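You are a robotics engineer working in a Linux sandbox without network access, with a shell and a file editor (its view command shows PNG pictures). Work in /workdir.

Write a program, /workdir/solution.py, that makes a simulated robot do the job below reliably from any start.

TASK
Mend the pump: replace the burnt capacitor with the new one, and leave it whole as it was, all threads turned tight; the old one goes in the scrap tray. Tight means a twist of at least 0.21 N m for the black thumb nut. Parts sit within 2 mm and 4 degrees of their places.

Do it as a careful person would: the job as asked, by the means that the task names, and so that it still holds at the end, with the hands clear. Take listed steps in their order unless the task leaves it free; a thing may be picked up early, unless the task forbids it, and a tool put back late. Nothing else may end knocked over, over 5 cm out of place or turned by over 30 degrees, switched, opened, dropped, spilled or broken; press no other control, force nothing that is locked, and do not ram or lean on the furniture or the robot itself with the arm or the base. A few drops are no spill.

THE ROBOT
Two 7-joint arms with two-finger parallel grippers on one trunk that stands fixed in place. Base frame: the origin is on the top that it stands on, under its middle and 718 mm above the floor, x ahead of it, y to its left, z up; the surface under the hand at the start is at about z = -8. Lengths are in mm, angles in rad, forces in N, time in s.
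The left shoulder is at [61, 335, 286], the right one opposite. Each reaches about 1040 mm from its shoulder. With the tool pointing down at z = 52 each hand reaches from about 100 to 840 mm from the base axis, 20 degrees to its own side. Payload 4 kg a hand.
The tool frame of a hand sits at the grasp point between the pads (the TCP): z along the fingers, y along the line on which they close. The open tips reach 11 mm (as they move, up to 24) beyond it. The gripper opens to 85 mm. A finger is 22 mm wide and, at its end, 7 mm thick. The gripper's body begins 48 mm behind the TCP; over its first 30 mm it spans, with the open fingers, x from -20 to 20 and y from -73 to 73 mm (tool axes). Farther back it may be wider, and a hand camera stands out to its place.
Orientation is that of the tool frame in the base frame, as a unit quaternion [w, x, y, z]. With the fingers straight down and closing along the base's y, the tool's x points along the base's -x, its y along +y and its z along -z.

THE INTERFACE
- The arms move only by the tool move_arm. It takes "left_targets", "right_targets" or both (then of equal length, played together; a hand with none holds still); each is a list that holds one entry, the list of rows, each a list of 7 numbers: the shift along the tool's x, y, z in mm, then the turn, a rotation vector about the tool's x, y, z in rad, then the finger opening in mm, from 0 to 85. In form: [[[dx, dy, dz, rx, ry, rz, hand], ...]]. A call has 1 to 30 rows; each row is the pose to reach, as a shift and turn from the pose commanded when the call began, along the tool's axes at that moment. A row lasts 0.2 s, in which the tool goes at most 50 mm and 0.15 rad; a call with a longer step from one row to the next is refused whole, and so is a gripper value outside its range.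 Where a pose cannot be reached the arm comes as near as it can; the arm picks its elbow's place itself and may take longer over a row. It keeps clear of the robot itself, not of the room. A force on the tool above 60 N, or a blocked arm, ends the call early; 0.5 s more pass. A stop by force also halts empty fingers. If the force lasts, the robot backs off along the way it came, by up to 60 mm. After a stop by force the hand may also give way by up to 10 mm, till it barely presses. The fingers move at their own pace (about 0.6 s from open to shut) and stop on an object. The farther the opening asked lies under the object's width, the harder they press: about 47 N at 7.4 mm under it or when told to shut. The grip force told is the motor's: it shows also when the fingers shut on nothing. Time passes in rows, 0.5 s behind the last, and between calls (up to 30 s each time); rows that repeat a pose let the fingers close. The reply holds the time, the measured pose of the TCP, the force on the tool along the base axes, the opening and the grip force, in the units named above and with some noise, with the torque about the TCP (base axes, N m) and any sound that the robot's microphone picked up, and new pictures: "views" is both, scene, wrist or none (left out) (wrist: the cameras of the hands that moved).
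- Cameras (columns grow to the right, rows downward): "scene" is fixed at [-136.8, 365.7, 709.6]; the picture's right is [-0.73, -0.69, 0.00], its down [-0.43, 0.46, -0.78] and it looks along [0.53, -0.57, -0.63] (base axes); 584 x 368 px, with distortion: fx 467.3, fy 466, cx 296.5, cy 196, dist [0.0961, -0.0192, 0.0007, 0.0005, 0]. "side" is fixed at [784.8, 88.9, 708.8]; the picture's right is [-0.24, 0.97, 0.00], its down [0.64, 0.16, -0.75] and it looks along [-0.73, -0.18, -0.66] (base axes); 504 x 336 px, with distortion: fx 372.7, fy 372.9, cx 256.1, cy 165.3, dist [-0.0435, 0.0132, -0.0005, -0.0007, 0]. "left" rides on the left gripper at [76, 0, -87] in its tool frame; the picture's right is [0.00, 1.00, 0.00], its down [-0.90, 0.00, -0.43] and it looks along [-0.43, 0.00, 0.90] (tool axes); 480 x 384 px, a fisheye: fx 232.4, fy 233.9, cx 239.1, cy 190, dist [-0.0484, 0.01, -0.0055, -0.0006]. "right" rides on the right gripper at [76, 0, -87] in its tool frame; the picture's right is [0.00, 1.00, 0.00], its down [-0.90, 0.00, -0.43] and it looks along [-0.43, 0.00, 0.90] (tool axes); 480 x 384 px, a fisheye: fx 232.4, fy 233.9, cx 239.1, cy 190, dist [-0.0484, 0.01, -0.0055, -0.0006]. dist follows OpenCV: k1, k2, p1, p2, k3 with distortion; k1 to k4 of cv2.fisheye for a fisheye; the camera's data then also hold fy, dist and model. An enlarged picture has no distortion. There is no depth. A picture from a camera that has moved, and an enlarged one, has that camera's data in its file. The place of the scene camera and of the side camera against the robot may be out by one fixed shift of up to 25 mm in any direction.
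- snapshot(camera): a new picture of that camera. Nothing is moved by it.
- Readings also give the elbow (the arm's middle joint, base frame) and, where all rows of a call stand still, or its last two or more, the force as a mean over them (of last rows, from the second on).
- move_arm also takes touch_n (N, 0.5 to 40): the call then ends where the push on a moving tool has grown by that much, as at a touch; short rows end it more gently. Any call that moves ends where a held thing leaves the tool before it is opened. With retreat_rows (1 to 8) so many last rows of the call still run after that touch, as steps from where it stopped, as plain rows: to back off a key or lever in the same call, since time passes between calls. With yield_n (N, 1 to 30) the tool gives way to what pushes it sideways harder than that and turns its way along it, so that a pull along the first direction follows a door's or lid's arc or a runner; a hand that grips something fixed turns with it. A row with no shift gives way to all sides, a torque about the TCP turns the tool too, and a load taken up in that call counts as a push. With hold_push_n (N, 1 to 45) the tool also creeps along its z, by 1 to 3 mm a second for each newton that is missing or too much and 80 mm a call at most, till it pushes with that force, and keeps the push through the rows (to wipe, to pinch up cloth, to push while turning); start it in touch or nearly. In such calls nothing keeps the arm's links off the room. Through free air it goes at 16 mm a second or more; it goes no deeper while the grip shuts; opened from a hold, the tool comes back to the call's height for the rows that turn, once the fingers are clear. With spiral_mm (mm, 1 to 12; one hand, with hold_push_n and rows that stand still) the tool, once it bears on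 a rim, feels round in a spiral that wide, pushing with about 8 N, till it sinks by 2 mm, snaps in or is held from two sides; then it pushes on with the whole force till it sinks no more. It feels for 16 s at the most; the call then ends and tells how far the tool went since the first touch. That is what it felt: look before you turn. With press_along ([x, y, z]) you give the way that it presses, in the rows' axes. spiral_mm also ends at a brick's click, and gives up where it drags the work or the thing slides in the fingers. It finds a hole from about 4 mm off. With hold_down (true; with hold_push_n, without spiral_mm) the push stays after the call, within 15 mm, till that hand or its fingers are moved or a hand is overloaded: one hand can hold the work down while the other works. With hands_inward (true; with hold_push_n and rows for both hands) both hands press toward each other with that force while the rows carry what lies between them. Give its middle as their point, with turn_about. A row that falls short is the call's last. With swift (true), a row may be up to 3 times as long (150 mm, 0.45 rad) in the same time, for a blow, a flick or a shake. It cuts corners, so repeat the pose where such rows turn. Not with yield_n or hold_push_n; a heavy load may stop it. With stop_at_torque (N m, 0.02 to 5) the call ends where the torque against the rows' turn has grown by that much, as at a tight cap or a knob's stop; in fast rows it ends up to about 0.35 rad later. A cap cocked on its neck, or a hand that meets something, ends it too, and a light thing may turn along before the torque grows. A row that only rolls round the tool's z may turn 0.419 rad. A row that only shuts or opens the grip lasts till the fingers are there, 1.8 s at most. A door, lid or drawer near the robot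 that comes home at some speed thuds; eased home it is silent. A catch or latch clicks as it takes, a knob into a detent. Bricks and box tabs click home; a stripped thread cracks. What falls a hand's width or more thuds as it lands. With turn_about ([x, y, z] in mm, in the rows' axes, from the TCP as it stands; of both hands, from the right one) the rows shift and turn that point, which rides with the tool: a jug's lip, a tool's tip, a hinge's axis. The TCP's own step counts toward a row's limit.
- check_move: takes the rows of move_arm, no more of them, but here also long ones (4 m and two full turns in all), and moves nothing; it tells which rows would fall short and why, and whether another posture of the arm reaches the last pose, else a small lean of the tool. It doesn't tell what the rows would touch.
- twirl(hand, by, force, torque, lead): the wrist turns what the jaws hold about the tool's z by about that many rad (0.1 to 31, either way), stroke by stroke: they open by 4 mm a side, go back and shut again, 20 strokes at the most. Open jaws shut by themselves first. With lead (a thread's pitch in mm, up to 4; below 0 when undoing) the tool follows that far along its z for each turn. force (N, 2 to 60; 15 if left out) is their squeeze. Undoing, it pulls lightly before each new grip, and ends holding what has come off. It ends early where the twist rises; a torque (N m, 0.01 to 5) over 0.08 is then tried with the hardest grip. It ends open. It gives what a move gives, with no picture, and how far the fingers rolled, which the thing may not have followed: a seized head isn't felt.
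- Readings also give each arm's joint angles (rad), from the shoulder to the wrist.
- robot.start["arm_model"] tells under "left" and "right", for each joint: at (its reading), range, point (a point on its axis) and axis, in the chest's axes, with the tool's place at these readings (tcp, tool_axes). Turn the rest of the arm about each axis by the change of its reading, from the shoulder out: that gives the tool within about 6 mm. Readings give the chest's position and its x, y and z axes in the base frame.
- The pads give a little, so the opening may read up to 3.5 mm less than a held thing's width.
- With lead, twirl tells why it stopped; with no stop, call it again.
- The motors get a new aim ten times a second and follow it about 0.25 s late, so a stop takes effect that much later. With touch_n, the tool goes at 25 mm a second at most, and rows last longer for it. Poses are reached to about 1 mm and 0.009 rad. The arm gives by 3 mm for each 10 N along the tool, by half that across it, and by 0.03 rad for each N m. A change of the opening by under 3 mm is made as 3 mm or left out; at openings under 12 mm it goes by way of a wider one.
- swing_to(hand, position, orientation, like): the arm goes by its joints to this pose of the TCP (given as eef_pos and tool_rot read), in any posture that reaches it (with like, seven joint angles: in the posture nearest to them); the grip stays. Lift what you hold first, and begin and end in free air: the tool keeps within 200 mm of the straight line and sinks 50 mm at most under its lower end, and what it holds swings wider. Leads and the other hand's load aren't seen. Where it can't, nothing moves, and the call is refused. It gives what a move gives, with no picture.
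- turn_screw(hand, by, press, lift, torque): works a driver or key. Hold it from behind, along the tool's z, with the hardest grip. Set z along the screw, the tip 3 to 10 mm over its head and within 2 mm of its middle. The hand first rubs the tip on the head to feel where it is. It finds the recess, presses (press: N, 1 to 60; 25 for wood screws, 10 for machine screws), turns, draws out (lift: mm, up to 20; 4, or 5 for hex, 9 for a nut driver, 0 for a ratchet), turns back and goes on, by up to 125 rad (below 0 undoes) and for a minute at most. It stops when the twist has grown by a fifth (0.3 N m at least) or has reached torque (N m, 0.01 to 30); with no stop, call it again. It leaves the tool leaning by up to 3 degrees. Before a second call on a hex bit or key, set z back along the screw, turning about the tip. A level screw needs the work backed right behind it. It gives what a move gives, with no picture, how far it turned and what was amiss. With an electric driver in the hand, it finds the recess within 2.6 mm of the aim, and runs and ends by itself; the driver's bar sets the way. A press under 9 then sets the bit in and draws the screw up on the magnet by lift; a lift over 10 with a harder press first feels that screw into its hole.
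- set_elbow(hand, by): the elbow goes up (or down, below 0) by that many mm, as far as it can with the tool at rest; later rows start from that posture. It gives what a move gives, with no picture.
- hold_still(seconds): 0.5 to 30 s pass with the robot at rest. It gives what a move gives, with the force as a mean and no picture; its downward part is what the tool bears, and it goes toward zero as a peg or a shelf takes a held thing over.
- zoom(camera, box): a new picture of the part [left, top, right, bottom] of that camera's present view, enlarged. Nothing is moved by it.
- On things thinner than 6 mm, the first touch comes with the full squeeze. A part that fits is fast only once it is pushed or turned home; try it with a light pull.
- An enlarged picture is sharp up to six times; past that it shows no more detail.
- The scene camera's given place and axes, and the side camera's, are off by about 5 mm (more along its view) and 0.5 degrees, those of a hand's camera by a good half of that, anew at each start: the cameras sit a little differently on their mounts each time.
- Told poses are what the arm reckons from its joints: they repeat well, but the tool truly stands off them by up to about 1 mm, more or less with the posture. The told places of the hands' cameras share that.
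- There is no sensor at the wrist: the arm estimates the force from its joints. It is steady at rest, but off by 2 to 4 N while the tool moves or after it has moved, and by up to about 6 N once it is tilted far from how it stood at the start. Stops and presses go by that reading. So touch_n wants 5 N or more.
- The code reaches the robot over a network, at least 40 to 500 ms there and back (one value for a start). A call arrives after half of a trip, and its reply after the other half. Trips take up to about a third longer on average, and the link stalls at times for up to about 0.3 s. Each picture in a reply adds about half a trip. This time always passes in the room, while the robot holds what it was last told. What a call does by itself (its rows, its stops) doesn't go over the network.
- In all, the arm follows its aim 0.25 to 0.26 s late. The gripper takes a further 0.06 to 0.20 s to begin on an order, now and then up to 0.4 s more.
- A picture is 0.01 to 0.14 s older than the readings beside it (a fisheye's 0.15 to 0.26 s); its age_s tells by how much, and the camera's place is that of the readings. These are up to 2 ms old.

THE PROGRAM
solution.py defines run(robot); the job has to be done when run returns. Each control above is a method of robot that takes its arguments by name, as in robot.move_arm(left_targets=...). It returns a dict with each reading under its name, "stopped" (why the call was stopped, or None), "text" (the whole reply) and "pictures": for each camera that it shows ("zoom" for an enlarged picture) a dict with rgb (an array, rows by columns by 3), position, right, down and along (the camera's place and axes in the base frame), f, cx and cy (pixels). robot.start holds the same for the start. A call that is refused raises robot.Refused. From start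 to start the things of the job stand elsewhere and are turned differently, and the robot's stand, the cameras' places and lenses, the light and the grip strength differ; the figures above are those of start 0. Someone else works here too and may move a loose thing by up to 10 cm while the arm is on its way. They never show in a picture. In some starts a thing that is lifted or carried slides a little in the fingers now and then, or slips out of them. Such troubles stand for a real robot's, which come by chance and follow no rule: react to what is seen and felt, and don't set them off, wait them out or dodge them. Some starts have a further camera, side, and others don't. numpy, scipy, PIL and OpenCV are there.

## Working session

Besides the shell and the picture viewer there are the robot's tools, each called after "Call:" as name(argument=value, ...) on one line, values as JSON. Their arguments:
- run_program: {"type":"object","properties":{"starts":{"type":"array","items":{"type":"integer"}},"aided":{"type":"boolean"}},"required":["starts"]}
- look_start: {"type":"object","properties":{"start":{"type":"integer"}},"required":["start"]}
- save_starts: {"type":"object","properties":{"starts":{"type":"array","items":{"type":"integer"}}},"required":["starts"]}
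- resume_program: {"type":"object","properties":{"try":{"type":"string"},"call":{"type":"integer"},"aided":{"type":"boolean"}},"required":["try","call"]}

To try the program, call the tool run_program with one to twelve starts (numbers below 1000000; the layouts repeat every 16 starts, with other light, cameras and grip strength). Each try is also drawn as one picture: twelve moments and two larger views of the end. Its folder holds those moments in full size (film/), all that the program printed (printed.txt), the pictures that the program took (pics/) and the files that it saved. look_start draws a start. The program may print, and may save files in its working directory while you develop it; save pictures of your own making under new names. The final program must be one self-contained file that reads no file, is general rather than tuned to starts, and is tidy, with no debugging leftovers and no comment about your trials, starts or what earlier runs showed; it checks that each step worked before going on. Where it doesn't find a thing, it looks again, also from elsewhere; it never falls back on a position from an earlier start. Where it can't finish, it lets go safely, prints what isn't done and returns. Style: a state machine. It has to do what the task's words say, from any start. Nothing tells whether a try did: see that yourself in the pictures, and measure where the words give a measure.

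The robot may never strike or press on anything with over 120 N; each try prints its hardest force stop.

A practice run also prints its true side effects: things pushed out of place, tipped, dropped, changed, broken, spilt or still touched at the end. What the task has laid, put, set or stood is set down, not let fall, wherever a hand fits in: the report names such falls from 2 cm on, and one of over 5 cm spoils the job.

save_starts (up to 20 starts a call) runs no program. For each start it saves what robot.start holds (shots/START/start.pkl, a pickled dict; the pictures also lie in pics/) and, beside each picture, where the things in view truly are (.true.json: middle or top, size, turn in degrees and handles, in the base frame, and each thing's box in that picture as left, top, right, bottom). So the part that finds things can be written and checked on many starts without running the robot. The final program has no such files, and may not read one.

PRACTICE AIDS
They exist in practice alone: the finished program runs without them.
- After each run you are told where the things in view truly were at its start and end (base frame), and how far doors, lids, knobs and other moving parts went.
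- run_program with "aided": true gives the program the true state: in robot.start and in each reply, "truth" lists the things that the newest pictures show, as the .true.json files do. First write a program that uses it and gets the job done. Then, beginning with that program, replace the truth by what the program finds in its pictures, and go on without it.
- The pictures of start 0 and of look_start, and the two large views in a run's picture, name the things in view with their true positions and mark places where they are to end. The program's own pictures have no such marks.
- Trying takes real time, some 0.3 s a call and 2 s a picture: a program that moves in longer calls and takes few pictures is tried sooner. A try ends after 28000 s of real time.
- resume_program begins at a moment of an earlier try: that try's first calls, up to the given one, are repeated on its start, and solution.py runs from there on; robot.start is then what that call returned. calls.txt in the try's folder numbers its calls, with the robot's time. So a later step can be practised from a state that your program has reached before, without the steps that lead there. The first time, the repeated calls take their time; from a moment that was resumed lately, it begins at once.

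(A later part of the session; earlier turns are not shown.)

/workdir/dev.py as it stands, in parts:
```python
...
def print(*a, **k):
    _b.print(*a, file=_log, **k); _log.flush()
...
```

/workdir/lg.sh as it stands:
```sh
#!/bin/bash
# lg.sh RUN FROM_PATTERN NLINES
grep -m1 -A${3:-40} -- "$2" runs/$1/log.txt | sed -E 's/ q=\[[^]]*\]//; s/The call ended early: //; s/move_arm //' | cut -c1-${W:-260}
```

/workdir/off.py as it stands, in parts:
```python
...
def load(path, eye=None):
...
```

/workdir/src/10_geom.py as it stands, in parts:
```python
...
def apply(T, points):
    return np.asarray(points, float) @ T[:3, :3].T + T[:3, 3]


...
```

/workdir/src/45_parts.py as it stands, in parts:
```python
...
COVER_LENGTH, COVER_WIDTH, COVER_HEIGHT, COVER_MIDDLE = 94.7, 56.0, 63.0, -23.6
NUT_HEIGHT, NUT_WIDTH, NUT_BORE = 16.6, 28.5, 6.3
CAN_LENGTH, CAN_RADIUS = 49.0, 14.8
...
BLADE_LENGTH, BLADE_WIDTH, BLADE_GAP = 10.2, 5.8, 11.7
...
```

View /workdir/view/a.png

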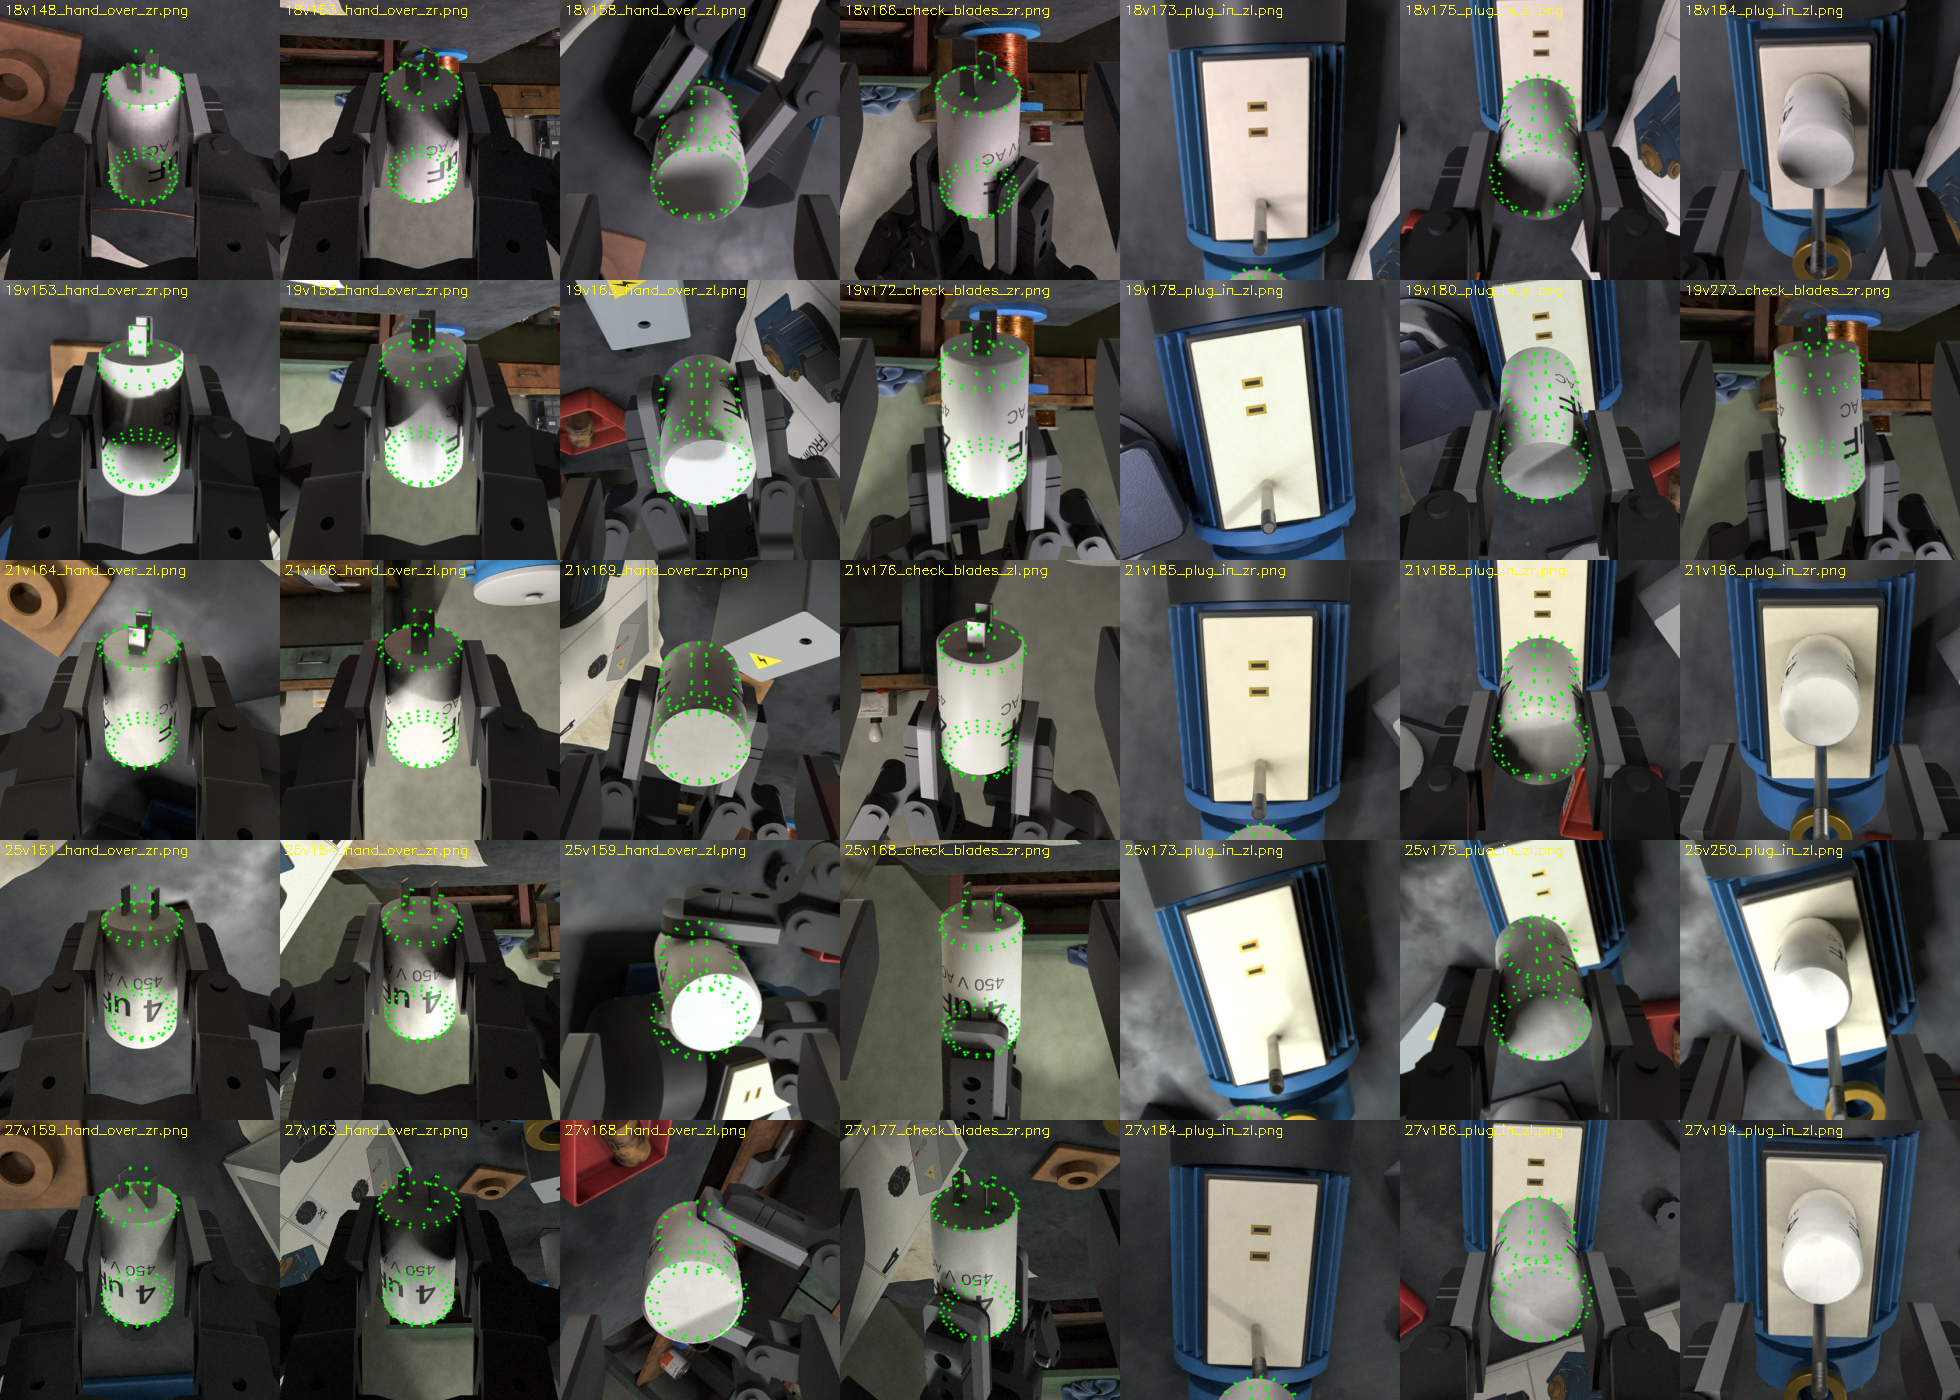

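```bash
cd /workdir && cat > t/held.py <<'EOF'
import sys; sys.path.insert(0,'/workdir')
from off import *
N={'nut':('black thumb nut',NUT_HEIGHT/2*Z),'cover':('grey terminal cover',None),'old':('burnt capacitor',(CAN_LENGTH-BLADE_LENGTH)/2*Z),'new':('new capacitor',(CAN_LENGTH-BLADE_LENGTH)/2*Z)}
for run in sys.argv[1:]:
    print(run)
    for f in sorted(glob.glob(f'runs/{run}/v*.pkl')):
        d=pickle.load(open(f,'rb'))
        if d['holds'] and d['holds']!='new':
            n,c=N[d['holds']]; t=d['truth'].get(n); T=d['tool']@d['grasp']
            if c is None: c=np.array([COVER_MIDDLE,0,-COVER_HEIGHT/2])
            if t: print('  ',f.split('/')[-1],d['holds'],'off in tool',(np.array(t['centre'])-apply(T,c*d['size']))@d['tool'][:3,:3],'tilt',t['tilt'],'est',round(math.degrees(math.acos(min(1,T[2,2]))),1),'w',d['width'])
EOF
python3 t/held.py 013_start16 013_start18 013_start19 013_start20 013_start21 013_start25 013_start27; W=200 ./lg.sh 013_start25 "== pick_new" 24;  W=330 ./lg.sh 013_start18 "== take_nut" 34
```

```text
013_start16
   v125_scrap_old_fr.pkl old off in tool [-0.47 -0.42 -0.54] tilt 0 est 0.3 w 28.1
013_start18
   v124_scrap_old_fl.pkl old off in tool [-1.49  0.06  1.92] tilt 1 est 0.3 w 28.5
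   v194_fit_cover_zl.pkl cover off in tool [-1.76 -0.56  2.42] tilt 0 est 0.3 w 54.3
   v196_fit_cover_zl.pkl cover off in tool [-1.31  0.17  1.81] tilt 0 est 0.3 w 54.3
   v217_start_nut_zl.pkl nut off in tool [ 1.46  1.04 -1.82] tilt 1 est 0.6 w 27.4
   v219_start_nut_zl.pkl nut off in tool [ 2.17  0.83 -2.32] tilt 1 est 0.5 w 27.4
   v226_start_nut_zl.pkl nut off in tool [ 1.68  1.19 -1.43] tilt 0 est 0.1 w 27.4
   v228_start_nut_zl.pkl nut off in tool [ 1.54  0.55 -1.43] tilt 0 est 0.4 w 27.4
   v234_start_nut_zl.pkl nut off in tool [ 1.57  1.83 -2.03] tilt 0 est 0.5 w 27.4
   v236_start_nut_zl.pkl nut off in tool [ 2.08  0.82 -2.22] tilt 0 est 0.5 w 27.4
   v243_start_nut_zl.pkl nut off in tool [ 1.75  1.05 -2.72] tilt 0 est 0.5 w 27.4
   v245_start_nut_zl.pkl nut off in tool [ 1.15  1.1  -2.13] tilt 1 est 0.7 w 27.4
   v252_start_nut_zl.pkl nut off in tool [ 1.29  1.02 -2.63] tilt 1 est 0.4 w 27.4
   v254_start_nut_zl.pkl nut off in tool [ 1.87  2.25 -3.13] tilt 1 est 0.6 w 27.4
   v261_start_nut_zl.pkl nut off in tool [ 0.87  1.25 -1.14] tilt 0 est 0.3 w 27.4
   v263_start_nut_zl.pkl nut off in tool [ 0.93  1.25 -1.94] tilt 0 est 0.5 w 27.4
013_start19
   v125_scrap_old_fl.pkl old off in tool [-0.62  0.32  0.78] tilt 0 est 0.2 w 29.6
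   v335_fit_cover_zl.pkl cover off in tool [ 0.42 -0.19  1.31] tilt 0 est 0.2 w 55.9
   v337_fit_cover_zl.pkl cover off in tool [ 0.15 -0.29  1.41] tilt 0 est 0.2 w 55.9
   v432_fit_cover_zl.pkl cover off in tool [ 0.88 -0.2  -0.99] tilt 13 est 0.2 w 55.9
   v434_fit_cover_zl.pkl cover off in tool [-0.15  0.04 -1.3 ] tilt 13 est 0.3 w 55.9
   v529_fit_cover_zl.pkl cover off in tool [ 0.49  0.41 -5.63] tilt 12 est 0.1 w 55.9
   v531_fit_cover_zl.pkl cover off in tool [ 0.72 -0.65 -4.86] tilt 12 est 0.1 w 55.9
   v617_fit_cover_zl.pkl cover off in tool [ 0.43 -0.2  -6.13] tilt 13 est 0.7 w 55.9
   v619_fit_cover_zl.pkl cover off in tool [ 1.   -0.41 -5.83] tilt 13 est 0.5 w 55.9
   v712_fit_cover_zl.pkl cover off in tool [ 1.   -0.63 -5.43] tilt 12 est 0.4 w 55.9
   v714_fit_cover_zl.pkl cover off in tool [ 1.04 -0.16 -5.94] tilt 12 est 0.4 w 55.9
   v808_fit_cover_zl.pkl cover off in tool [ 1.07  0.01 -5.75] tilt 12 est 0.3 w 55.9
   v810_fit_cover_zl.pkl cover off in tool [ 0.53  0.25 -5.74] tilt 12 est 0.2 w 55.9
013_start20
   v135_scrap_old_fl.pkl old off in tool [-0.84 -0.55 -0.74] tilt 20 est 19.9 w 32.4
013_start21
   v133_scrap_old_fr.pkl old off in tool [-0.94  0.29  0.96] tilt 1 est 0.4 w 29.2
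   v206_fit_cover_zr.pkl cover off in tool [-0.7  -1.05  1.01] tilt 0 est 0.3 w 56.0
   v208_fit_cover_zr.pkl cover off in tool [-0.82 -0.45  1.61] tilt 0 est 0.3 w 56.0
   v231_start_nut_zr.pkl nut off in tool [ 2.35 -0.15 -2.5 ] tilt 1 est 0.1 w 28.5
   v233_start_nut_zr.pkl nut off in tool [ 2.41 -0.02 -3.  ] tilt 1 est 0.1 w 28.5
013_start25
   v125_scrap_old_fl.pkl old off in tool [-1.81  0.19  0.18] tilt 0 est 0.6 w 28.3
   v260_fit_cover_zl.pkl cover off in tool [-0.16  0.04  0.23] tilt 0 est 0.2 w 54.5
   v262_fit_cover_zl.pkl cover off in tool [ 0.06 -0.33  0.73] tilt 0 est 0.3 w 54.5
   v292_start_nut_zl.pkl nut off in tool [-0.84  0.3   0.6 ] tilt 0 est 0.3 w 27.6
   v294_start_nut_zl.pkl nut off in tool [-1.18  0.08 -0.  ] tilt 0 est 0.3 w 27.6
013_start27
   v135_scrap_old_fl.pkl old off in tool [-1.9  -0.18  1.39] tilt 1 est 0.6 w 29.1
   v204_fit_cover_zl.pkl cover off in tool [-0.58 -0.14  2.13] tilt 0 est 0.6 w 55.7
   v206_fit_cover_zl.pkl cover off in tool [0.07 0.45 2.93] tilt 1 est 0.9 w 55.7
   v229_start_nut_zl.pkl nut off in tool [0.58 0.25 1.63] tilt 1 est 0.5 w 29.1
   v231_start_nut_zl.pkl nut off in tool [0.24 0.75 2.03] tilt 1 est 0.7 w 29.1
== pick_new #132 t=454.6 main=left size=0.967 table=-4.4 cpu=10
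  #133 left n=14  t=459.8 p=[427.1, 135.9, 343.6] F=[-0.3, 1.3, 0.6] M=[0.06, -0.26, 0.17] w=40.0/0.0 
  #134 left n=13  t=463.3 p=[381.5, 556.6, 425.2] F=[-0.3, 1.8, 0.3] M=[-0.3, -0.19, 0.05] w=40.0/0.1 
  #135 right n=14  t=467.2 p=[479.6, -287.7, 415.1] F=[-0.1, -0.2, 1.0] M=[-0.18, -0.21, -0.13] w=85.1/0.0 
  #136 right n=14  t=471.6 p=[435.9, 5.8, 311.6] F=[0.1, -0.2, -0.4] M=[-0.22, -0.01, -0.02] w=85.1/0.2 
  #137 right n=13  t=475.0 p=[273.1, 169.6, 65.0] F=[0.5, 0.6, 1.4] M=[-0.15, -0.19, -0.04] w=85.1/0.1 
  #138 swing_to right n=0  t=478.7 p=[270.8, 171.2, 79.4] F=[0.5, -0.2, -0.4] M=[-0.19, -0.08, -0.16] w=85.1/0.1 
  picture v139_pick_new_zr
    see_can [263.31 171.94   9.86] 0.58 [264.51 173.32  10.14] 0.16
  #140 right n=13  t=482.9 p=[285.4, 165.4, 78.8] F=[-0.3, -0.1, 0.5] M=[-0.18, -0.07, -0.15] w=85.1/0.0 
  #141 right n=13  t=486.3 p=[298.5, 159.7, 79.2] F=[0.0, 1.3, 0.5] M=[-0.3, -0.06, -0.24] w=85.1/0.0 
  #142 swing_to right n=0  t=489.1 p=[298.9, 159.8, 79.9] F=[-1.5, 0.1, 0.1] M=[-0.11, -0.23, -0.13] w=85.1/0.0 
  picture v143_pick_new_zr
    see_can [304.14 158.46   9.98] 0.61 [305.76 157.63   9.12] 0.56
  #144 right n=1  t=491.6 p=[293.1, 162.3, 81.9] F=[-0.4, 0.1, -0.1] M=[-0.09, -0.24, -0.15] w=42.8/0.0 
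  picture v145_pick_new_zr
    see_can [304.46 158.36  10.04] 0.69 [305.47 157.76   9.5 ] 0.58
  #146 right n=1  t=493.2 p=[293.3, 161.9, 66.7] F=[-0.6, 0.0, 0.9] M=[-0.09, -0.23, -0.07] w=42.8/0.0 
  #147 right n=1  t=494.2 p=[293.1, 161.9, 66.7] F=[-0.6, 0.0, 0.7] M=[-0.1, -0.23, -0.08] w=42.8/0.0 
  #148 right n=9 {'touch_n': 10} t=496.9 p=[293.5, 162.3, 22.2] F=[-0.3, 1.0, 0.2] M=[-0.42, -0.09, -0.19] w=42.8/0.0 
  #149 right n=1  t=498.3 p=[293.5, 162.2, 22.3] F=[-0.1, 1.3, 0.4] M=[-0.45, -0.05, -0.2] w=28.3/39.8 
  #150 right n=4  t=500.0 p=[293.6, 161.6, 82.0] F=[-0.7, 0.5, -1.0] M=[-0.44, -0.1, -0.09] w=28.3/40.1 
   place new [304.46 158.36  10.04] x [ 0. -0.  1.] z [-0.96  0.3   0.  ]
== hand_over #150 t=500.0 main=left size=0.967 table=-4.4 cpu=11
  picture v151_hand_over_zr
== take_nut #206 t=571.6 main=left size=0.962 table=-0.2 cpu=12
  #207 left n=7  t=574.5 p=[139.9, -113.2, 77.6] F=[-0.2, -0.3, 1.2] M=[0.2, 0.06, -0.03] w=50.5/0.1 
  picture v208_take_nut_zl
  #209 left n=1  t=576.1 p=[141.4, -115.3, 73.4] F=[-0.8, 0.5, 0.7] M=[-0.06, -0.03, -0.04] w=50.5/0.1 
  #210 left n=1  t=577.1 p=[141.5, -115.2, 73.2] F=[-0.8, 0.5, 0.8] M=[-0.07, -0.04, -0.03] w=50.5/0.0 
  #211 left n=2  t=578.4 p=[141.0, -116.7, 71.3] F=[0.3, -0.6, 1.2] M=[0.18, 0.21, 0.09] w=50.5/0.1 
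  #212 left n=2  t=579.6 p=[141.2, -115.7, 72.6] F=[-0.4, -0.7, 0.5] M=[0.19, 0.1, 0.08] w=50.5/0.1 
  #213 left n=11 {'touch_n': 10} t=582.7 p=[141.8, -116.8, 21.0] F=[-0.2, 0.0, 1.2] M=[-0.04, 0.04, 0.07] w=50.5/0.0 
  #214 left n=1  t=584.1 p=[142.1, -116.5, 21.5] F=[0.0, 0.5, 1.7] M=[-0.12, 0.15, -0.03] w=27.4/39.8 
  #215 left n=4  t=585.9 p=[141.2, -116.8, 71.5] F=[0.9, -0.9, -0.6] M=[0.18, 0.24, 0.02] w=27.4/39.5 
   place nut [ 141.5  -116.46   -4.32] x [0.49 0.87 0.  ] z [0. 0. 1.]
== start_nut #215 t=585.9 main=left size=0.962 table=-0.2 cpu=12
  #216 left n=7  t=588.3 p=[269.0, -14.0, 253.0] F=[-0.3, -1.2, -0.1] M=[0.16, 0.02, 0.02] w=27.4/40.2 
  picture v217_start_nut_zl
    see_cover [290.82 -24.3  175.71]
  #218 left n=1  t=590.0 p=[291.9, -23.7, 243.5] F=[-1.0, 0.0, 0.6] M=[-0.03, 0.01, 0.01] w=27.4/39.4 
  picture v219_start_nut_zl
  #220 left n=2  t=591.8 p=[291.4, -23.9, 216.3] F=[-0.8, 0.0, 1.4] M=[0.13, 0.04, 0.09] w=27.4/39.8 
  #221 left n=2  t=593.0 p=[292.1, -24.2, 213.9] F=[-0.1, -1.2, 0.9] M=[0.16, 0.13, 0.04] w=27.4/40.0 
  #222 left n=2  t=594.3 p=[292.0, -24.2, 214.1] F=[-0.3, -0.7, 1.0] M=[0.16, 0.14, -0.01] w=27.4/40.2 
  #223 left n=15 {'touch_n': 6} t=598.1 p=[291.5, -25.0, 203.6] F=[-1.6, -1.3, 2.3] M=[0.01, 0.0, 0.05] w=27.4/40.2 
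!! TROUBLE start_nut the nut does not find the stud ['start_nut']
   place nut [291.29 -23.46 217.68] x [0.44 0.9  0.01] z [ 0.   -0.01  1.  ]
start_nut: the nut does not find the stud
== recover #223 t=598.1 main=left size=0.962 table=-0.2 cpu=13
  #224 left n=5  t=600.0 p=[291.8, -24.0, 228.4] F=[0.4, -0.5, -0.8] M=[0.1, 0.09, -0.11] w=27.4/39.4 
== start_nut #224 t=600.0 main=left size=0.962 table=-0.2 cpu=13
  #225 left n=1  t=601.0 p=[268.8, -14.0, 252.4] F=[0.0, -0.7, -0.1] M=[0.18, 0.17, -0.03] w=27.4/39.6 
  picture v226_start_nut_zl
    see_cover [291.94 -23.31 175.69]
  #227 left n=1  t=602.7 p=[291.5, -23.2, 243.4] F=[-0.5, 0.6, -0.2] M=[-0.2, -0.01, -0.03] w=27.4/39.5 
  picture v228_start_nut_zl
  #229 left n=2  t=604.5 p=[291.4, -24.0, 216.1] F=[-0.5, -1.1, 1.0] M=[0.22, 0.13, 0.05] w=27.4/40.3 
  #230 left n=2  t=605.7 p=[292.0, -24.4, 214.4] F=[-1.0, -0.8, 1.9] M=[0.14, -0.04, 0.09] w=27.4/40.1 
  #231 left n=15 {'touch_n': 6} t=609.6 p=[291.9, -25.0, 203.4] F=[-1.3, -1.3, 4.1] M=[-0.01, 0.27, -0.03] w=27.4/39.8 
```

```bash
cd /workdir && ls && wc -l src/* && cat src/10_geom.py src/20_arm.py
```

```text
dev.py
e1.py
e2.py
e3.py
e4.py
e5.py
e6.py
e7.py
ed.py
fake.py
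fake2.py
go.py
kin.py
lg.sh
lib0.py
mk.py
model.py
mont.py
off.py
pics
pr.sh
runs
shots
solution.py
src
start0
t
t.py
truth.py
view
x1.py
  136 src/10_geom.py
  103 src/20_arm.py
  258 src/30_motion.py
   58 src/40_eye.py
   63 src/45_parts.py
  210 src/50_see.py
   66 src/55_find.py
  243 src/70_bench.py
   78 src/75_grasps.py
  525 src/80_job.py
 1740 total
import collections
import contextlib
import functools
import itertools
import math

import cv2
import numpy as np
from scipy import ndimage
from scipy.optimize import least_squares
from scipy.sparse.csgraph import dijkstra
from scipy.spatial.transform import Rotation

HANDS = ("left", "right")
X, Y, Z = np.eye(3)


class Trouble(Exception):
    """A step did not work out; the state machine decides what comes next."""


class Missing(Trouble):
    def __init__(self, name):
        super().__init__(f"the {name} is not where it was")
        self.name = name


# ---------------------------------------------------------------- geometry

def unit(v):
    v = np.asarray(v, float)
    return v / (np.linalg.norm(v, axis=-1, keepdims=True) + 1e-12)


def turn(vector):
    return Rotation.from_rotvec(vector).as_matrix()


def turn_vector(matrix):
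    return Rotation.from_matrix(matrix).as_rotvec()


def wrap(angle, period=2 * math.pi):
    return (angle + period / 2) % period - period / 2


def heading(angle):
    return np.array([math.cos(angle), math.sin(angle), 0.0])


def bearing(v):
    return math.atan2(v[1], v[0])


def pose(position=(0, 0, 0), axes=np.eye(3)):
    T = np.eye(4)
    T[:3, :3], T[:3, 3] = axes, position
    return T


def shift(x=0.0, y=0.0, z=0.0):
    return pose((x, y, z))


def spin(vector):
    return pose(axes=turn(vector))


def frame(position, z, x):
    """The pose with this z axis whose x axis is as near to x as can be."""
    z = unit(z)
    y = unit(np.cross(z, x))
    return pose(position, np.column_stack([np.cross(y, z), y, z]))


def upright(position, yaw):
    return frame(position, Z, heading(yaw))


def downward(position, yaw):
    """A tool pose with the fingers down and the camera on the side that yaw names."""
    return frame(position, -Z, heading(yaw))


def inverse(T):
    return pose(-T[:3, :3].T @ T[:3, 3], T[:3, :3].T)


def apply(T, points):
    return np.asarray(points, float) @ T[:3, :3].T + T[:3, 3]


def nudged(T, step):
    """T moved by a shift and a rotation vector along its own axes."""
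    return T @ pose(step[:3], turn(step[3:6]))


def gap(A, B):
    """The distance and the angle between two poses."""
    return np.linalg.norm(A[:3, 3] - B[:3, 3]), np.linalg.norm(turn_vector(A[:3, :3].T @ B[:3, :3]))


def line(A, B, step=40.0, angle=0.13):
    """The poses after A on the straight way to B."""
    D = inverse(A) @ B
    whole = np.r_[D[:3, 3], turn_vector(D[:3, :3])]
    n = max(1, math.ceil(np.linalg.norm(whole[:3]) / step), math.ceil(np.linalg.norm(whole[3:]) / angle))
    return [nudged(A, whole * i / n) for i in range(1, n + 1)]


def ring(radius, z=0.0, n=40):
    return np.array([radius * heading(a) + z * Z for a in np.arange(n) * 2 * math.pi / n])


def oblong(middle, length, width):
    return middle + np.array([(-1, -1, 0), (1, -1, 0), (1, 1, 0), (-1, 1, 0)]) * (length / 2, width / 2, 0)


class Solid:
    """A box (three half sizes) or a cylinder along z (radius, half length)."""

    def __init__(self, T, *half):
        self.to_own, self.half = inverse(T), np.array(half, float)

    def distance(self, points):
        p = np.abs(apply(self.to_own, points))
        if len(self.half) == 2:
            p = np.stack([np.hypot(p[..., 0], p[..., 1]), p[..., 2]], -1)
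        p = p - self.half
        return np.linalg.norm(np.maximum(p, 0), axis=-1) + np.minimum(p.max(-1), 0)


def rod(a, b, radius):
    a, b = np.array(a, float), np.array(b, float)
    return Solid(frame((a + b) / 2, b - a, [0.6, 0.7, 0.1]), radius, np.linalg.norm(b - a) / 2)


# ---------------------------------------------------------------- the robot's own shape

MAST = [rod((0, 0, -20), (0, 0, 85), 48), Solid(shift(-15, 0, 92), 88, 34, 16),
        rod((0, 0, 90), (-270, 0, 1100), 22)]


def finger_reach(opening):
    """How far the finger tips stand out beyond the TCP."""
    return 24.0 - 13.0 * (opening / 85.0) ** 2.4


def hand_balls(opening):
    """The hand as balls (x, y, z, radius) in the tool frame."""
    y, tip = opening / 2, finger_reach(opening)
    balls = []
    for side in (-1, 1):
        balls += [(x, side * (y + 3.5), tip - z, 4.5) for x in (-7, 0, 7) for z in (4.5, 12, 20)]
        balls += [(x, side * (y + 7), tip - 31, 8) for x in (-5, 5)]
        balls += [(x, side * (y + 15), tip - 46, 13) for x in (-5, 5)]
        balls += [(0, side * (31 + 0.55 * y), -58, 19), (0, side * 44, -78, 20), (0, side * 20, -68, 21)]
        balls += [(62, side * 26, -158, 24)]
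    balls += [(0, 0, z, 44) for z in (-112, -150)] + [(0, 0, z, 47) for z in (-195, -240, -300)]
    balls += [(84, 0, -102, 25), (60, 0, -158, 27), (-56, 0, -100, 24)]
    return np.array(balls, float)


class Chain:
    """Forward and inverse kinematics of one arm, for many postures at a time."""

    def __init__(self, model, chest):
        self.at, self.range = np.array(model["at"]), np.array(model["range"])
        self.point, self.axis = apply(chest, model["point"]), unit(model["axis"]) @ chest[:3, :3].T
        tool = np.array(model["tool_axes"])
        self.tool = chest @ frame(model["tcp"], tool[2], tool[0])
        self.sense = np.sign(self.axis[6] @ self.tool[:3, 2])
        self.cross = np.cross(np.eye(3), self.axis[:, None, :])
        self.shoulder = np.r_[self.point[0, :2], self.point[1, 2]]

    def forward(self, q):
        """The tool poses, and each joint's point and axis."""
        d = (np.atleast_2d(q) - self.at)[..., None, None]
        steps = np.eye(3) + np.sin(d) * self.cross + (1 - np.cos(d)) * (self.cross @ self.cross)
        T = np.tile(np.eye(4), (len(d), 1, 1))
        points, axes = np.zeros((2, len(d), 7, 3))
        for i in range(7):
            points[:, i] = T[:, :3, :3] @ self.point[i] + T[:, :3, 3]
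            axes[:, i] = T[:, :3, :3] @ self.axis[i]
            T[:, :3, :3] = T[:, :3, :3] @ steps[:, i]
            T[:, :3, 3] = points[:, i] - T[:, :3, :3] @ self.point[i]
        return T @ self.tool, points, axes

    def solve(self, targets, seed=None):
        """Elbow-up postures for the tool poses, and the room (rad) left to the nearest joint's end."""
        targets = np.array(targets).reshape(-1, 4, 4)
        q = self.first_guess(targets) if seed is None else np.zeros((len(targets), 7)) + seed
        free = [0, 1, 3, 4, 5, 6]
        for _ in range(14):
            T, points, axes = self.forward(q)
            miss = np.c_[(targets[:, :3, 3] - T[:, :3, 3]) / 300,
                         turn_vector(targets[:, :3, :3] @ T[:, :3, :3].transpose(0, 2, 1))]
            J = np.concatenate([np.cross(axes, T[:, None, :3, 3] - points) / 300, axes], -1)[:, free]
            dq = np.linalg.solve(J @ J.transpose(0, 2, 1) + 1e-4 * np.eye(6), J @ miss[..., None])[..., 0]
            q[:, free] += dq / np.maximum(1, np.abs(dq).max(1, keepdims=True) / 0.6)
            if np.abs(miss).max() < 1e-4:
                break
        if seed is None:
            q = wrap(q)
        room = np.minimum(q - self.range[:, 0], self.range[:, 1] - q)
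        room[:, 3] = np.minimum(room[:, 3] * 2, q[:, 3] - 0.25)
        room[:, 5] = np.minimum(room[:, 5], q[:, 5] - 0.1)
        return q, np.where(np.abs(miss).max(1) < 2e-3, room.min(1), -1.0)

    def first_guess(self, targets):
        links = np.linalg.norm([self.point[3] - self.point[1], self.point[5] - self.point[3]], axis=1)
        wrist = targets[:, :3, 3] - np.linalg.norm(self.tool[:3, 3] - self.point[5]) * targets[:, :3, 2] - self.shoulder
        reach = np.linalg.norm(wrist, axis=1)
        q = np.zeros((len(targets), 7))
        q[:, 0] = np.arctan2(wrist[:, 1], wrist[:, 0]) * self.axis[0, 2]
        q[:, 3] = np.arccos(np.clip((reach ** 2 - links @ links) / (2 * links.prod()), -0.95, 0.99))
        q[:, 1] = np.arccos(wrist[:, 2] / reach) - np.arctan2(links[1] * np.sin(q[:, 3]),
                                                              links[0] + links[1] * np.cos(q[:, 3]))
        for joint, moved, wanted in ((4, 5, None), (5, 6, targets[:, :3, 2]), (6, None, targets[:, :3, 0])):
            T, points, axes = self.forward(q)
            about = axes[:, joint]
            if joint == 4:
                now, wanted = axes[:, 5], np.cross(T[:, :3, 2], targets[:, :3, 2])
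            else:
                now = T[:, :3, 2 if joint == 5 else 0]
            q[:, joint] = np.arctan2((np.cross(now, wanted) * about).sum(1), (now * wanted).sum(1))
        return q

    def balls(self, q, opening, load=()):
        """The hand, what it holds and the arm as balls in the base frame, and how many belong to the hand."""
        T, p, _ = self.forward(q)
        own = np.vstack([hand_balls(opening), np.reshape(load, (-1, 4))])
        hand = own[:, :3] @ T[:, :3, :3].transpose(0, 2, 1) + T[:, None, :3, 3]
        links = [(5, 3, t, 47) for t in np.linspace(0, 1, 6)] + [(3, 1, t, 50) for t in np.linspace(0, 1, 8)]
        arm = np.stack([p[:, a] + (p[:, b] - p[:, a]) * t for a, b, t, _ in links], 1)
        column = np.tile(self.shoulder - np.outer(np.arange(1, 6) * 55.0, Z), (len(T), 1, 1))
        return (np.concatenate([hand, arm, column], 1),
                np.r_[own[:, 3], [link[3] for link in links], [52] * 5], len(own))
```

```bash
cd /workdir && cat src/30_motion.py
```

```text
# ---------------------------------------------------------------- moving

class Rig:
    """The robot with its latest readings, its two arms and what is known to stand in their way."""

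    def __init__(self, robot):
        self.robot, self.readings = robot, dict(robot.start)
        self.table = 0.0
        self.solids, self.heard = {}, []
        chest = pose(robot.start["chest position"], np.array(robot.start["chest axes"]).T)
        self.arms = [Arm(self, name, Chain(robot.start["arm_model"][name], chest)) for name in HANDS]
        self.arms[0].other, self.arms[1].other = self.arms[1], self.arms[0]

    def call(self, control, **arguments):
        try:
            reply = getattr(self.robot, control)(**arguments)
        except self.robot.Refused as refusal:
            raise Trouble(f"{control} was refused: {refusal}") from None
        self.readings.update(reply)
        self.heard += [text for text in reply["text"].splitlines() if text.startswith("heard")]
        return reply

    def distance(self, points, ignore=()):
        """From each point to the nearest thing on the table."""
        return np.min([np.full(np.shape(points)[:-1], 1e3)]
                      + [solid.distance(points) for name, solids in self.solids.items() if name not in ignore
                         for solid in solids], axis=0)


class Arm:
    def __init__(self, rig, name, chain):
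        self.rig, self.name, self.chain, self.other = rig, name, chain, None
        self.side = 1 if name == "left" else -1
        self.opening = min(85.0, self.width)
        self.holds, self.grasp, self.held_width, self.load = None, None, 0.0, ()
        self.aim = self.pose
        self.eye = Eye(self, rig.readings["pictures"][name])

    def reading(self, what):
        return np.array(self.rig.readings[f"{self.name}_{what}"], float)

    @property
    def pose(self):
        return pose(self.reading("eef_pos"), Rotation.from_quat(np.roll(self.reading("tool_rot"), -1)).as_matrix())

    @property
    def joints(self):
        return self.reading("joint angles")

    @property
    def width(self):
        return float(self.reading("grip_width"))

    @property
    def squeezes(self):
        return self.reading("finger_force") > 5 and self.width > 8

    @property
    def posture(self):
        """The elbow-up posture for the present pose."""
        q, room = self.chain.solve(self.pose)
        q[0, 6] = self.joints[6] + wrap(q[0, 6] - self.joints[6])
        return q[0] if room[0] > -1 else self.joints

    def balls(self):
        centres, radii, _ = self.chain.balls(self.joints, self.width, self.load)
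        return centres[0], radii

    def gaps(self, q, opening, ignore=(), other=True):
        """For each posture, the least distance to the table and its things, and that to the rest of the robot.

        The robot's own parts count a little nearer than they are. With other=False the other arm is taken
        to be out of the way but for its column."""
        centres, radii, n = self.chain.balls(q, opening, self.load)
        hand, links, link_radii = centres[:, :n], centres[:, :n + 14], radii[:n + 14]
        sway, margins = np.r_[np.zeros(n), np.linspace(0, 60, 6)], np.r_[np.full(n, 5), np.full(14, 12)]
        above = hand[..., 2] - radii[:n] - self.rig.table
        things = [self.rig.distance(centres[:, :n + 6], ignore) - radii[:n + 6] - sway,
                  np.where((above > -1) & (radii[:n] < 16), 1e3, above) if "table" in ignore else above]
        robot = [ball_gaps(links, link_radii, *(part[0 if other else -6:] for part in self.other.balls())) - 10,
                 ball_gaps(hand, radii[:n], centres[:, n + 9:], radii[n + 9:]) - 12]
        robot += [solid.distance(links) - link_radii - margins for solid in MAST]
        return np.hstack(things).min(1), np.hstack(robot).min(1)

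    def clearance(self, *arguments):
        return np.minimum(*self.gaps(*arguments))

    def rate(self, poses, opening, ignore=(), back=60.0, other=False):
        """How good each tool pose is, by the joints' room and the clearance there and that far back; -inf if unfit."""
        poses = np.reshape(poses, (-1, 4, 4))
        q, room = self.chain.solve(poses)
        rating, fit = np.full(len(poses), -np.inf), np.flatnonzero(room > 0.03)
        if len(fit):
            q_back, room_back = self.chain.solve(poses[fit] @ shift(z=-back), q[fit])
            room = np.minimum(room[fit], room_back)
            free = np.minimum(*(self.clearance(p, opening, ignore, other) for p in (q[fit], q_back)))
            rating[fit] = np.where((room > 0.03) & (free > 0), 0, -np.inf) + 10 * np.log(np.clip(room / 0.5, 0.01, 1))
            rating[fit] += 8 * np.log(np.clip((free + 2) / 27, 0.01, 1)) - 0.5 * np.abs(q[fit, 6] - self.joints[6])
            rating[fit] -= 6 * np.clip(np.abs(q[fit, 0]) - 1.2, 0, None)
        return rating

    def ranked(self, poses, opening, costs=0.0, ignore=(), back=60.0, other=False):
        """The fit ones of the tool poses, the best first."""
        rating = self.rate(poses, opening, ignore, back, other) - costs
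        if not np.any(rating > -np.inf):
            raise Trouble(f"the {self.name} hand finds no room there")
        return np.reshape(poses, (-1, 4, 4))[[i for i in np.argsort(-rating) if rating[i] > -np.inf]]

    def act(self, control, **arguments):
        """One of the robot's own manoeuvres."""
        reply = self.rig.call(control, hand=self.name, **arguments)
        self.aim = self.pose
        if control == "twirl":
            self.opening = min(85.0, self.width)
        return reply

    def play(self, poses, opening=None, **options):
        """Runs through the poses, and tells why the robot stopped, if it did."""
        if opening is not None:
            self.opening = float(np.clip(opening, 0, 85))
        for first in range(0, len(poses), 30):
            part = poses[first:first + 30]
            moves = [inverse(self.aim) @ T for T in part]
            rows = [[*map(float, D[:3, 3]), *map(float, turn_vector(D[:3, :3])), self.opening] for D in moves]
            reply = self.rig.call("move_arm", **{f"{self.name}_targets": [rows]}, **options)
            stop = reply["stopped"] or ("out of reach" if "out of reach" in reply["text"] else None)
            self.aim = self.pose if stop or "hold_push_n" in options else part[-1]
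            if self.holds and self.width < self.held_width - 3:
                raise Trouble(f"the {self.holds} slipped out of the {self.name} hand")
            if stop:
                return stop
        return None

    def go(self, T, opening=None, step=40.0, within=None):
        """Straight to the pose; with within (mm), corrected until it reads that near."""
        stop = self.play(line(self.aim, T, step), opening)
        for _ in range(2 if within else 0):
            distance, angle = gap(self.pose, T)
            if stop or distance + 30 * angle < within + 0.1:
                break
            stop = self.play([self.aim @ inverse(self.pose) @ T] * 2)
        if stop:
            raise Trouble(f"the {self.name} arm stopped short: {stop}")

    def advance(self, distance, step=40.0):
        self.go(self.aim @ shift(z=distance), step=step)

    def rise(self, distance, step=40.0):
        self.go(shift(z=distance) @ self.aim, step=step)

    def grip(self, opening):
        self.play([self.aim], opening)

    def feel(self, T, step=1.2, force=7.0):
        """Slowly toward the pose; tells whether the tool met something on the way."""
        stop = self.play(line(self.aim, T @ inverse(self.pose) @ self.aim, step), touch_n=force)
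        if stop and "as was asked" not in stop:
            raise Trouble(f"the {self.name} arm stopped short: {stop}")
        return bool(stop)

    def seat(self, T, rim, sunk, doubt):
        """Pecks round the tool pose T, at which the load is home, until the load sinks to that height over it.

        Where it misses, it stands at the height of the rim; doubt is how far off T may be to the side."""
        grid = np.mgrid[-4:4.1:0.25, -4:4.1:0.25].transpose(1, 2, 0)
        chance, height = np.exp(-(grid ** 2).sum(-1) / (2 * doubt ** 2)), rim + 1
        for _ in range(18):
            spot = shift(*grid.reshape(-1, 2)[ndimage.gaussian_filter(chance, 2.4).argmax()]) @ T
            self.go(shift(z=height + 3) @ spot, step=15, within=0.4)
            self.feel(shift(z=sunk - 5) @ spot, 1.0, 12)
            *miss, height = self.pose[:3, 3] - T[:3, 3]
            if height < sunk:
                return
            chance *= 1 - 0.8 * np.exp(-(np.linalg.norm(grid - miss, axis=-1) / 0.9) ** 4)
            self.rise(height + 5 - self.aim[2, 3] + T[2, 3])
        raise Trouble(f"the {self.holds} does not go in")

    def lift_elbow(self, ignore=()):
        """Left to itself, the elbow swings out and down as the hand moves and rolls."""
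        wanted, T = self.posture, self.aim
        if np.abs(self.joints - wanted).max() < 0.6 or abs(wanted[6]) > 3.0:
            return
        things, robot = self.gaps(np.linspace(self.joints, wanted, 12), self.width, ignore)
        if things.min() > min(15, things[0] - 3) and robot.min() > min(0, robot[0] - 10):
            with contextlib.suppress(Trouble):
                self.act("swing_to", position=T[:3, 3].tolist(), like=wanted.tolist(),
                         orientation=np.roll(Rotation.from_matrix(T[:3, :3]).as_quat(), 1).tolist())
                self.aim = T

    def waypoints(self, here, goal):
        """The two postures, those above and behind them, and some high over the middle of the table."""
        ends = self.chain.forward([here, goal])[0]
        near = [shift(z=max(25, height + self.rig.table - T[2, 3])) @ T for height in (150, 220, 300, 380) for T in ends]
        q, room = self.chain.solve([*near, *ends @ shift(z=-90)], np.tile([here, goal], (5, 1)))
        hubs = self.chain.solve([downward((x, y * self.side, 420), 0) for x in (190, 330, 450) for y in (-150, 100, 400)])[0]
        hubs[:, 6] = (here[6] + goal[6]) / 2
        stops = np.vstack([q[room > -0.5], hubs])
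        return np.vstack([here, goal, stops[np.all((stops > self.chain.range[:, 0]) & (stops < self.chain.range[:, 1]), 1)]])

    def route(self, goal, opening, ignore=()):
        """Postures from here to the goal posture that keep clear of everything, or None."""
        stops = self.waypoints(self.posture, goal)
        ends, end_gaps = self.chain.forward(stops[:2])[0], self.clearance(stops[:2], opening, ignore)

        @functools.cache
        def leg(a, b):
            path = np.linspace(stops[a], stops[b], 2 + int(np.abs(stops[b] - stops[a]).max() / 0.02))[1:]
            places = self.chain.forward(path)[0][:, :3, 3]
            wanted = np.minimum(20, np.min([g - 3 + 0.12 * np.linalg.norm(places - T[:3, 3], axis=1)
                                            for g, T in zip(end_gaps, ends)], axis=0))
            return path if np.all(self.clearance(path, opening, ignore) >= wanted) else None

        lengths = np.linalg.norm(stops[:, None] - stops, axis=-1) + 0.05
        while True:
            following, order = dijkstra(lengths, indices=1, return_predecessors=True)[1], [0]
            if following[0] < 0:
                return None
            while order[-1] != 1:
                order.append(following[order[-1]])
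            blocked = next((pair for pair in zip(order, order[1:]) if leg(*pair) is None), None)
            if blocked is None:
                return np.vstack([leg(*pair) for pair in zip(order, order[1:])])
            lengths[blocked] = lengths[blocked[::-1]] = np.inf

    def travel(self, goals, opening=None, within=None, ignore=()):
        """Round the obstacles, with the elbow up, to the first of the goal poses that has a free way; gives it."""
        goals, barred = np.reshape(goals, (-1, 4, 4)), []
        for T, goal, room in zip(goals, *self.chain.solve(goals)):
            if room > 0 and len(barred) < 12 and all(np.abs(goal - q)[:6].max() > 0.1 * len(barred) for q in barred):
                path = self.route(goal, max(self.width, opening or 0), ignore)
                if path is not None:
                    break
                barred.append(goal)
        else:
            raise Trouble(f"the {self.name} arm has no free way")
        poses, along = [self.aim], list(self.chain.forward(path)[0][:-1]) + [T]
        for now, ahead in zip(along, along[1:]):
            distance, angle = gap(poses[-1], ahead)
            if distance > 44 or angle > 0.135:
                poses.append(now)
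        self.lift_elbow(ignore)
        for leg in np.array_split(poses[1:] + [T], 1 + len(poses) // 14):
            stop = self.play(leg, opening)
            if stop:
                raise Trouble(f"the {self.name} arm stopped on its way: {stop}")
            self.lift_elbow(ignore)
        if within:
            self.go(T, within=within)
        return T


def ball_gaps(centres, radii, others, other_radii):
    """For each ball of each posture, the gap to the nearest of the other balls."""
    square = ((centres ** 2).sum(-1)[..., None] + (others ** 2).sum(-1)[..., None, :]
              - 2 * centres @ np.swapaxes(others, -1, -2))
    return (np.sqrt(np.maximum(square, 0)) - other_radii).min(-1) - radii
```

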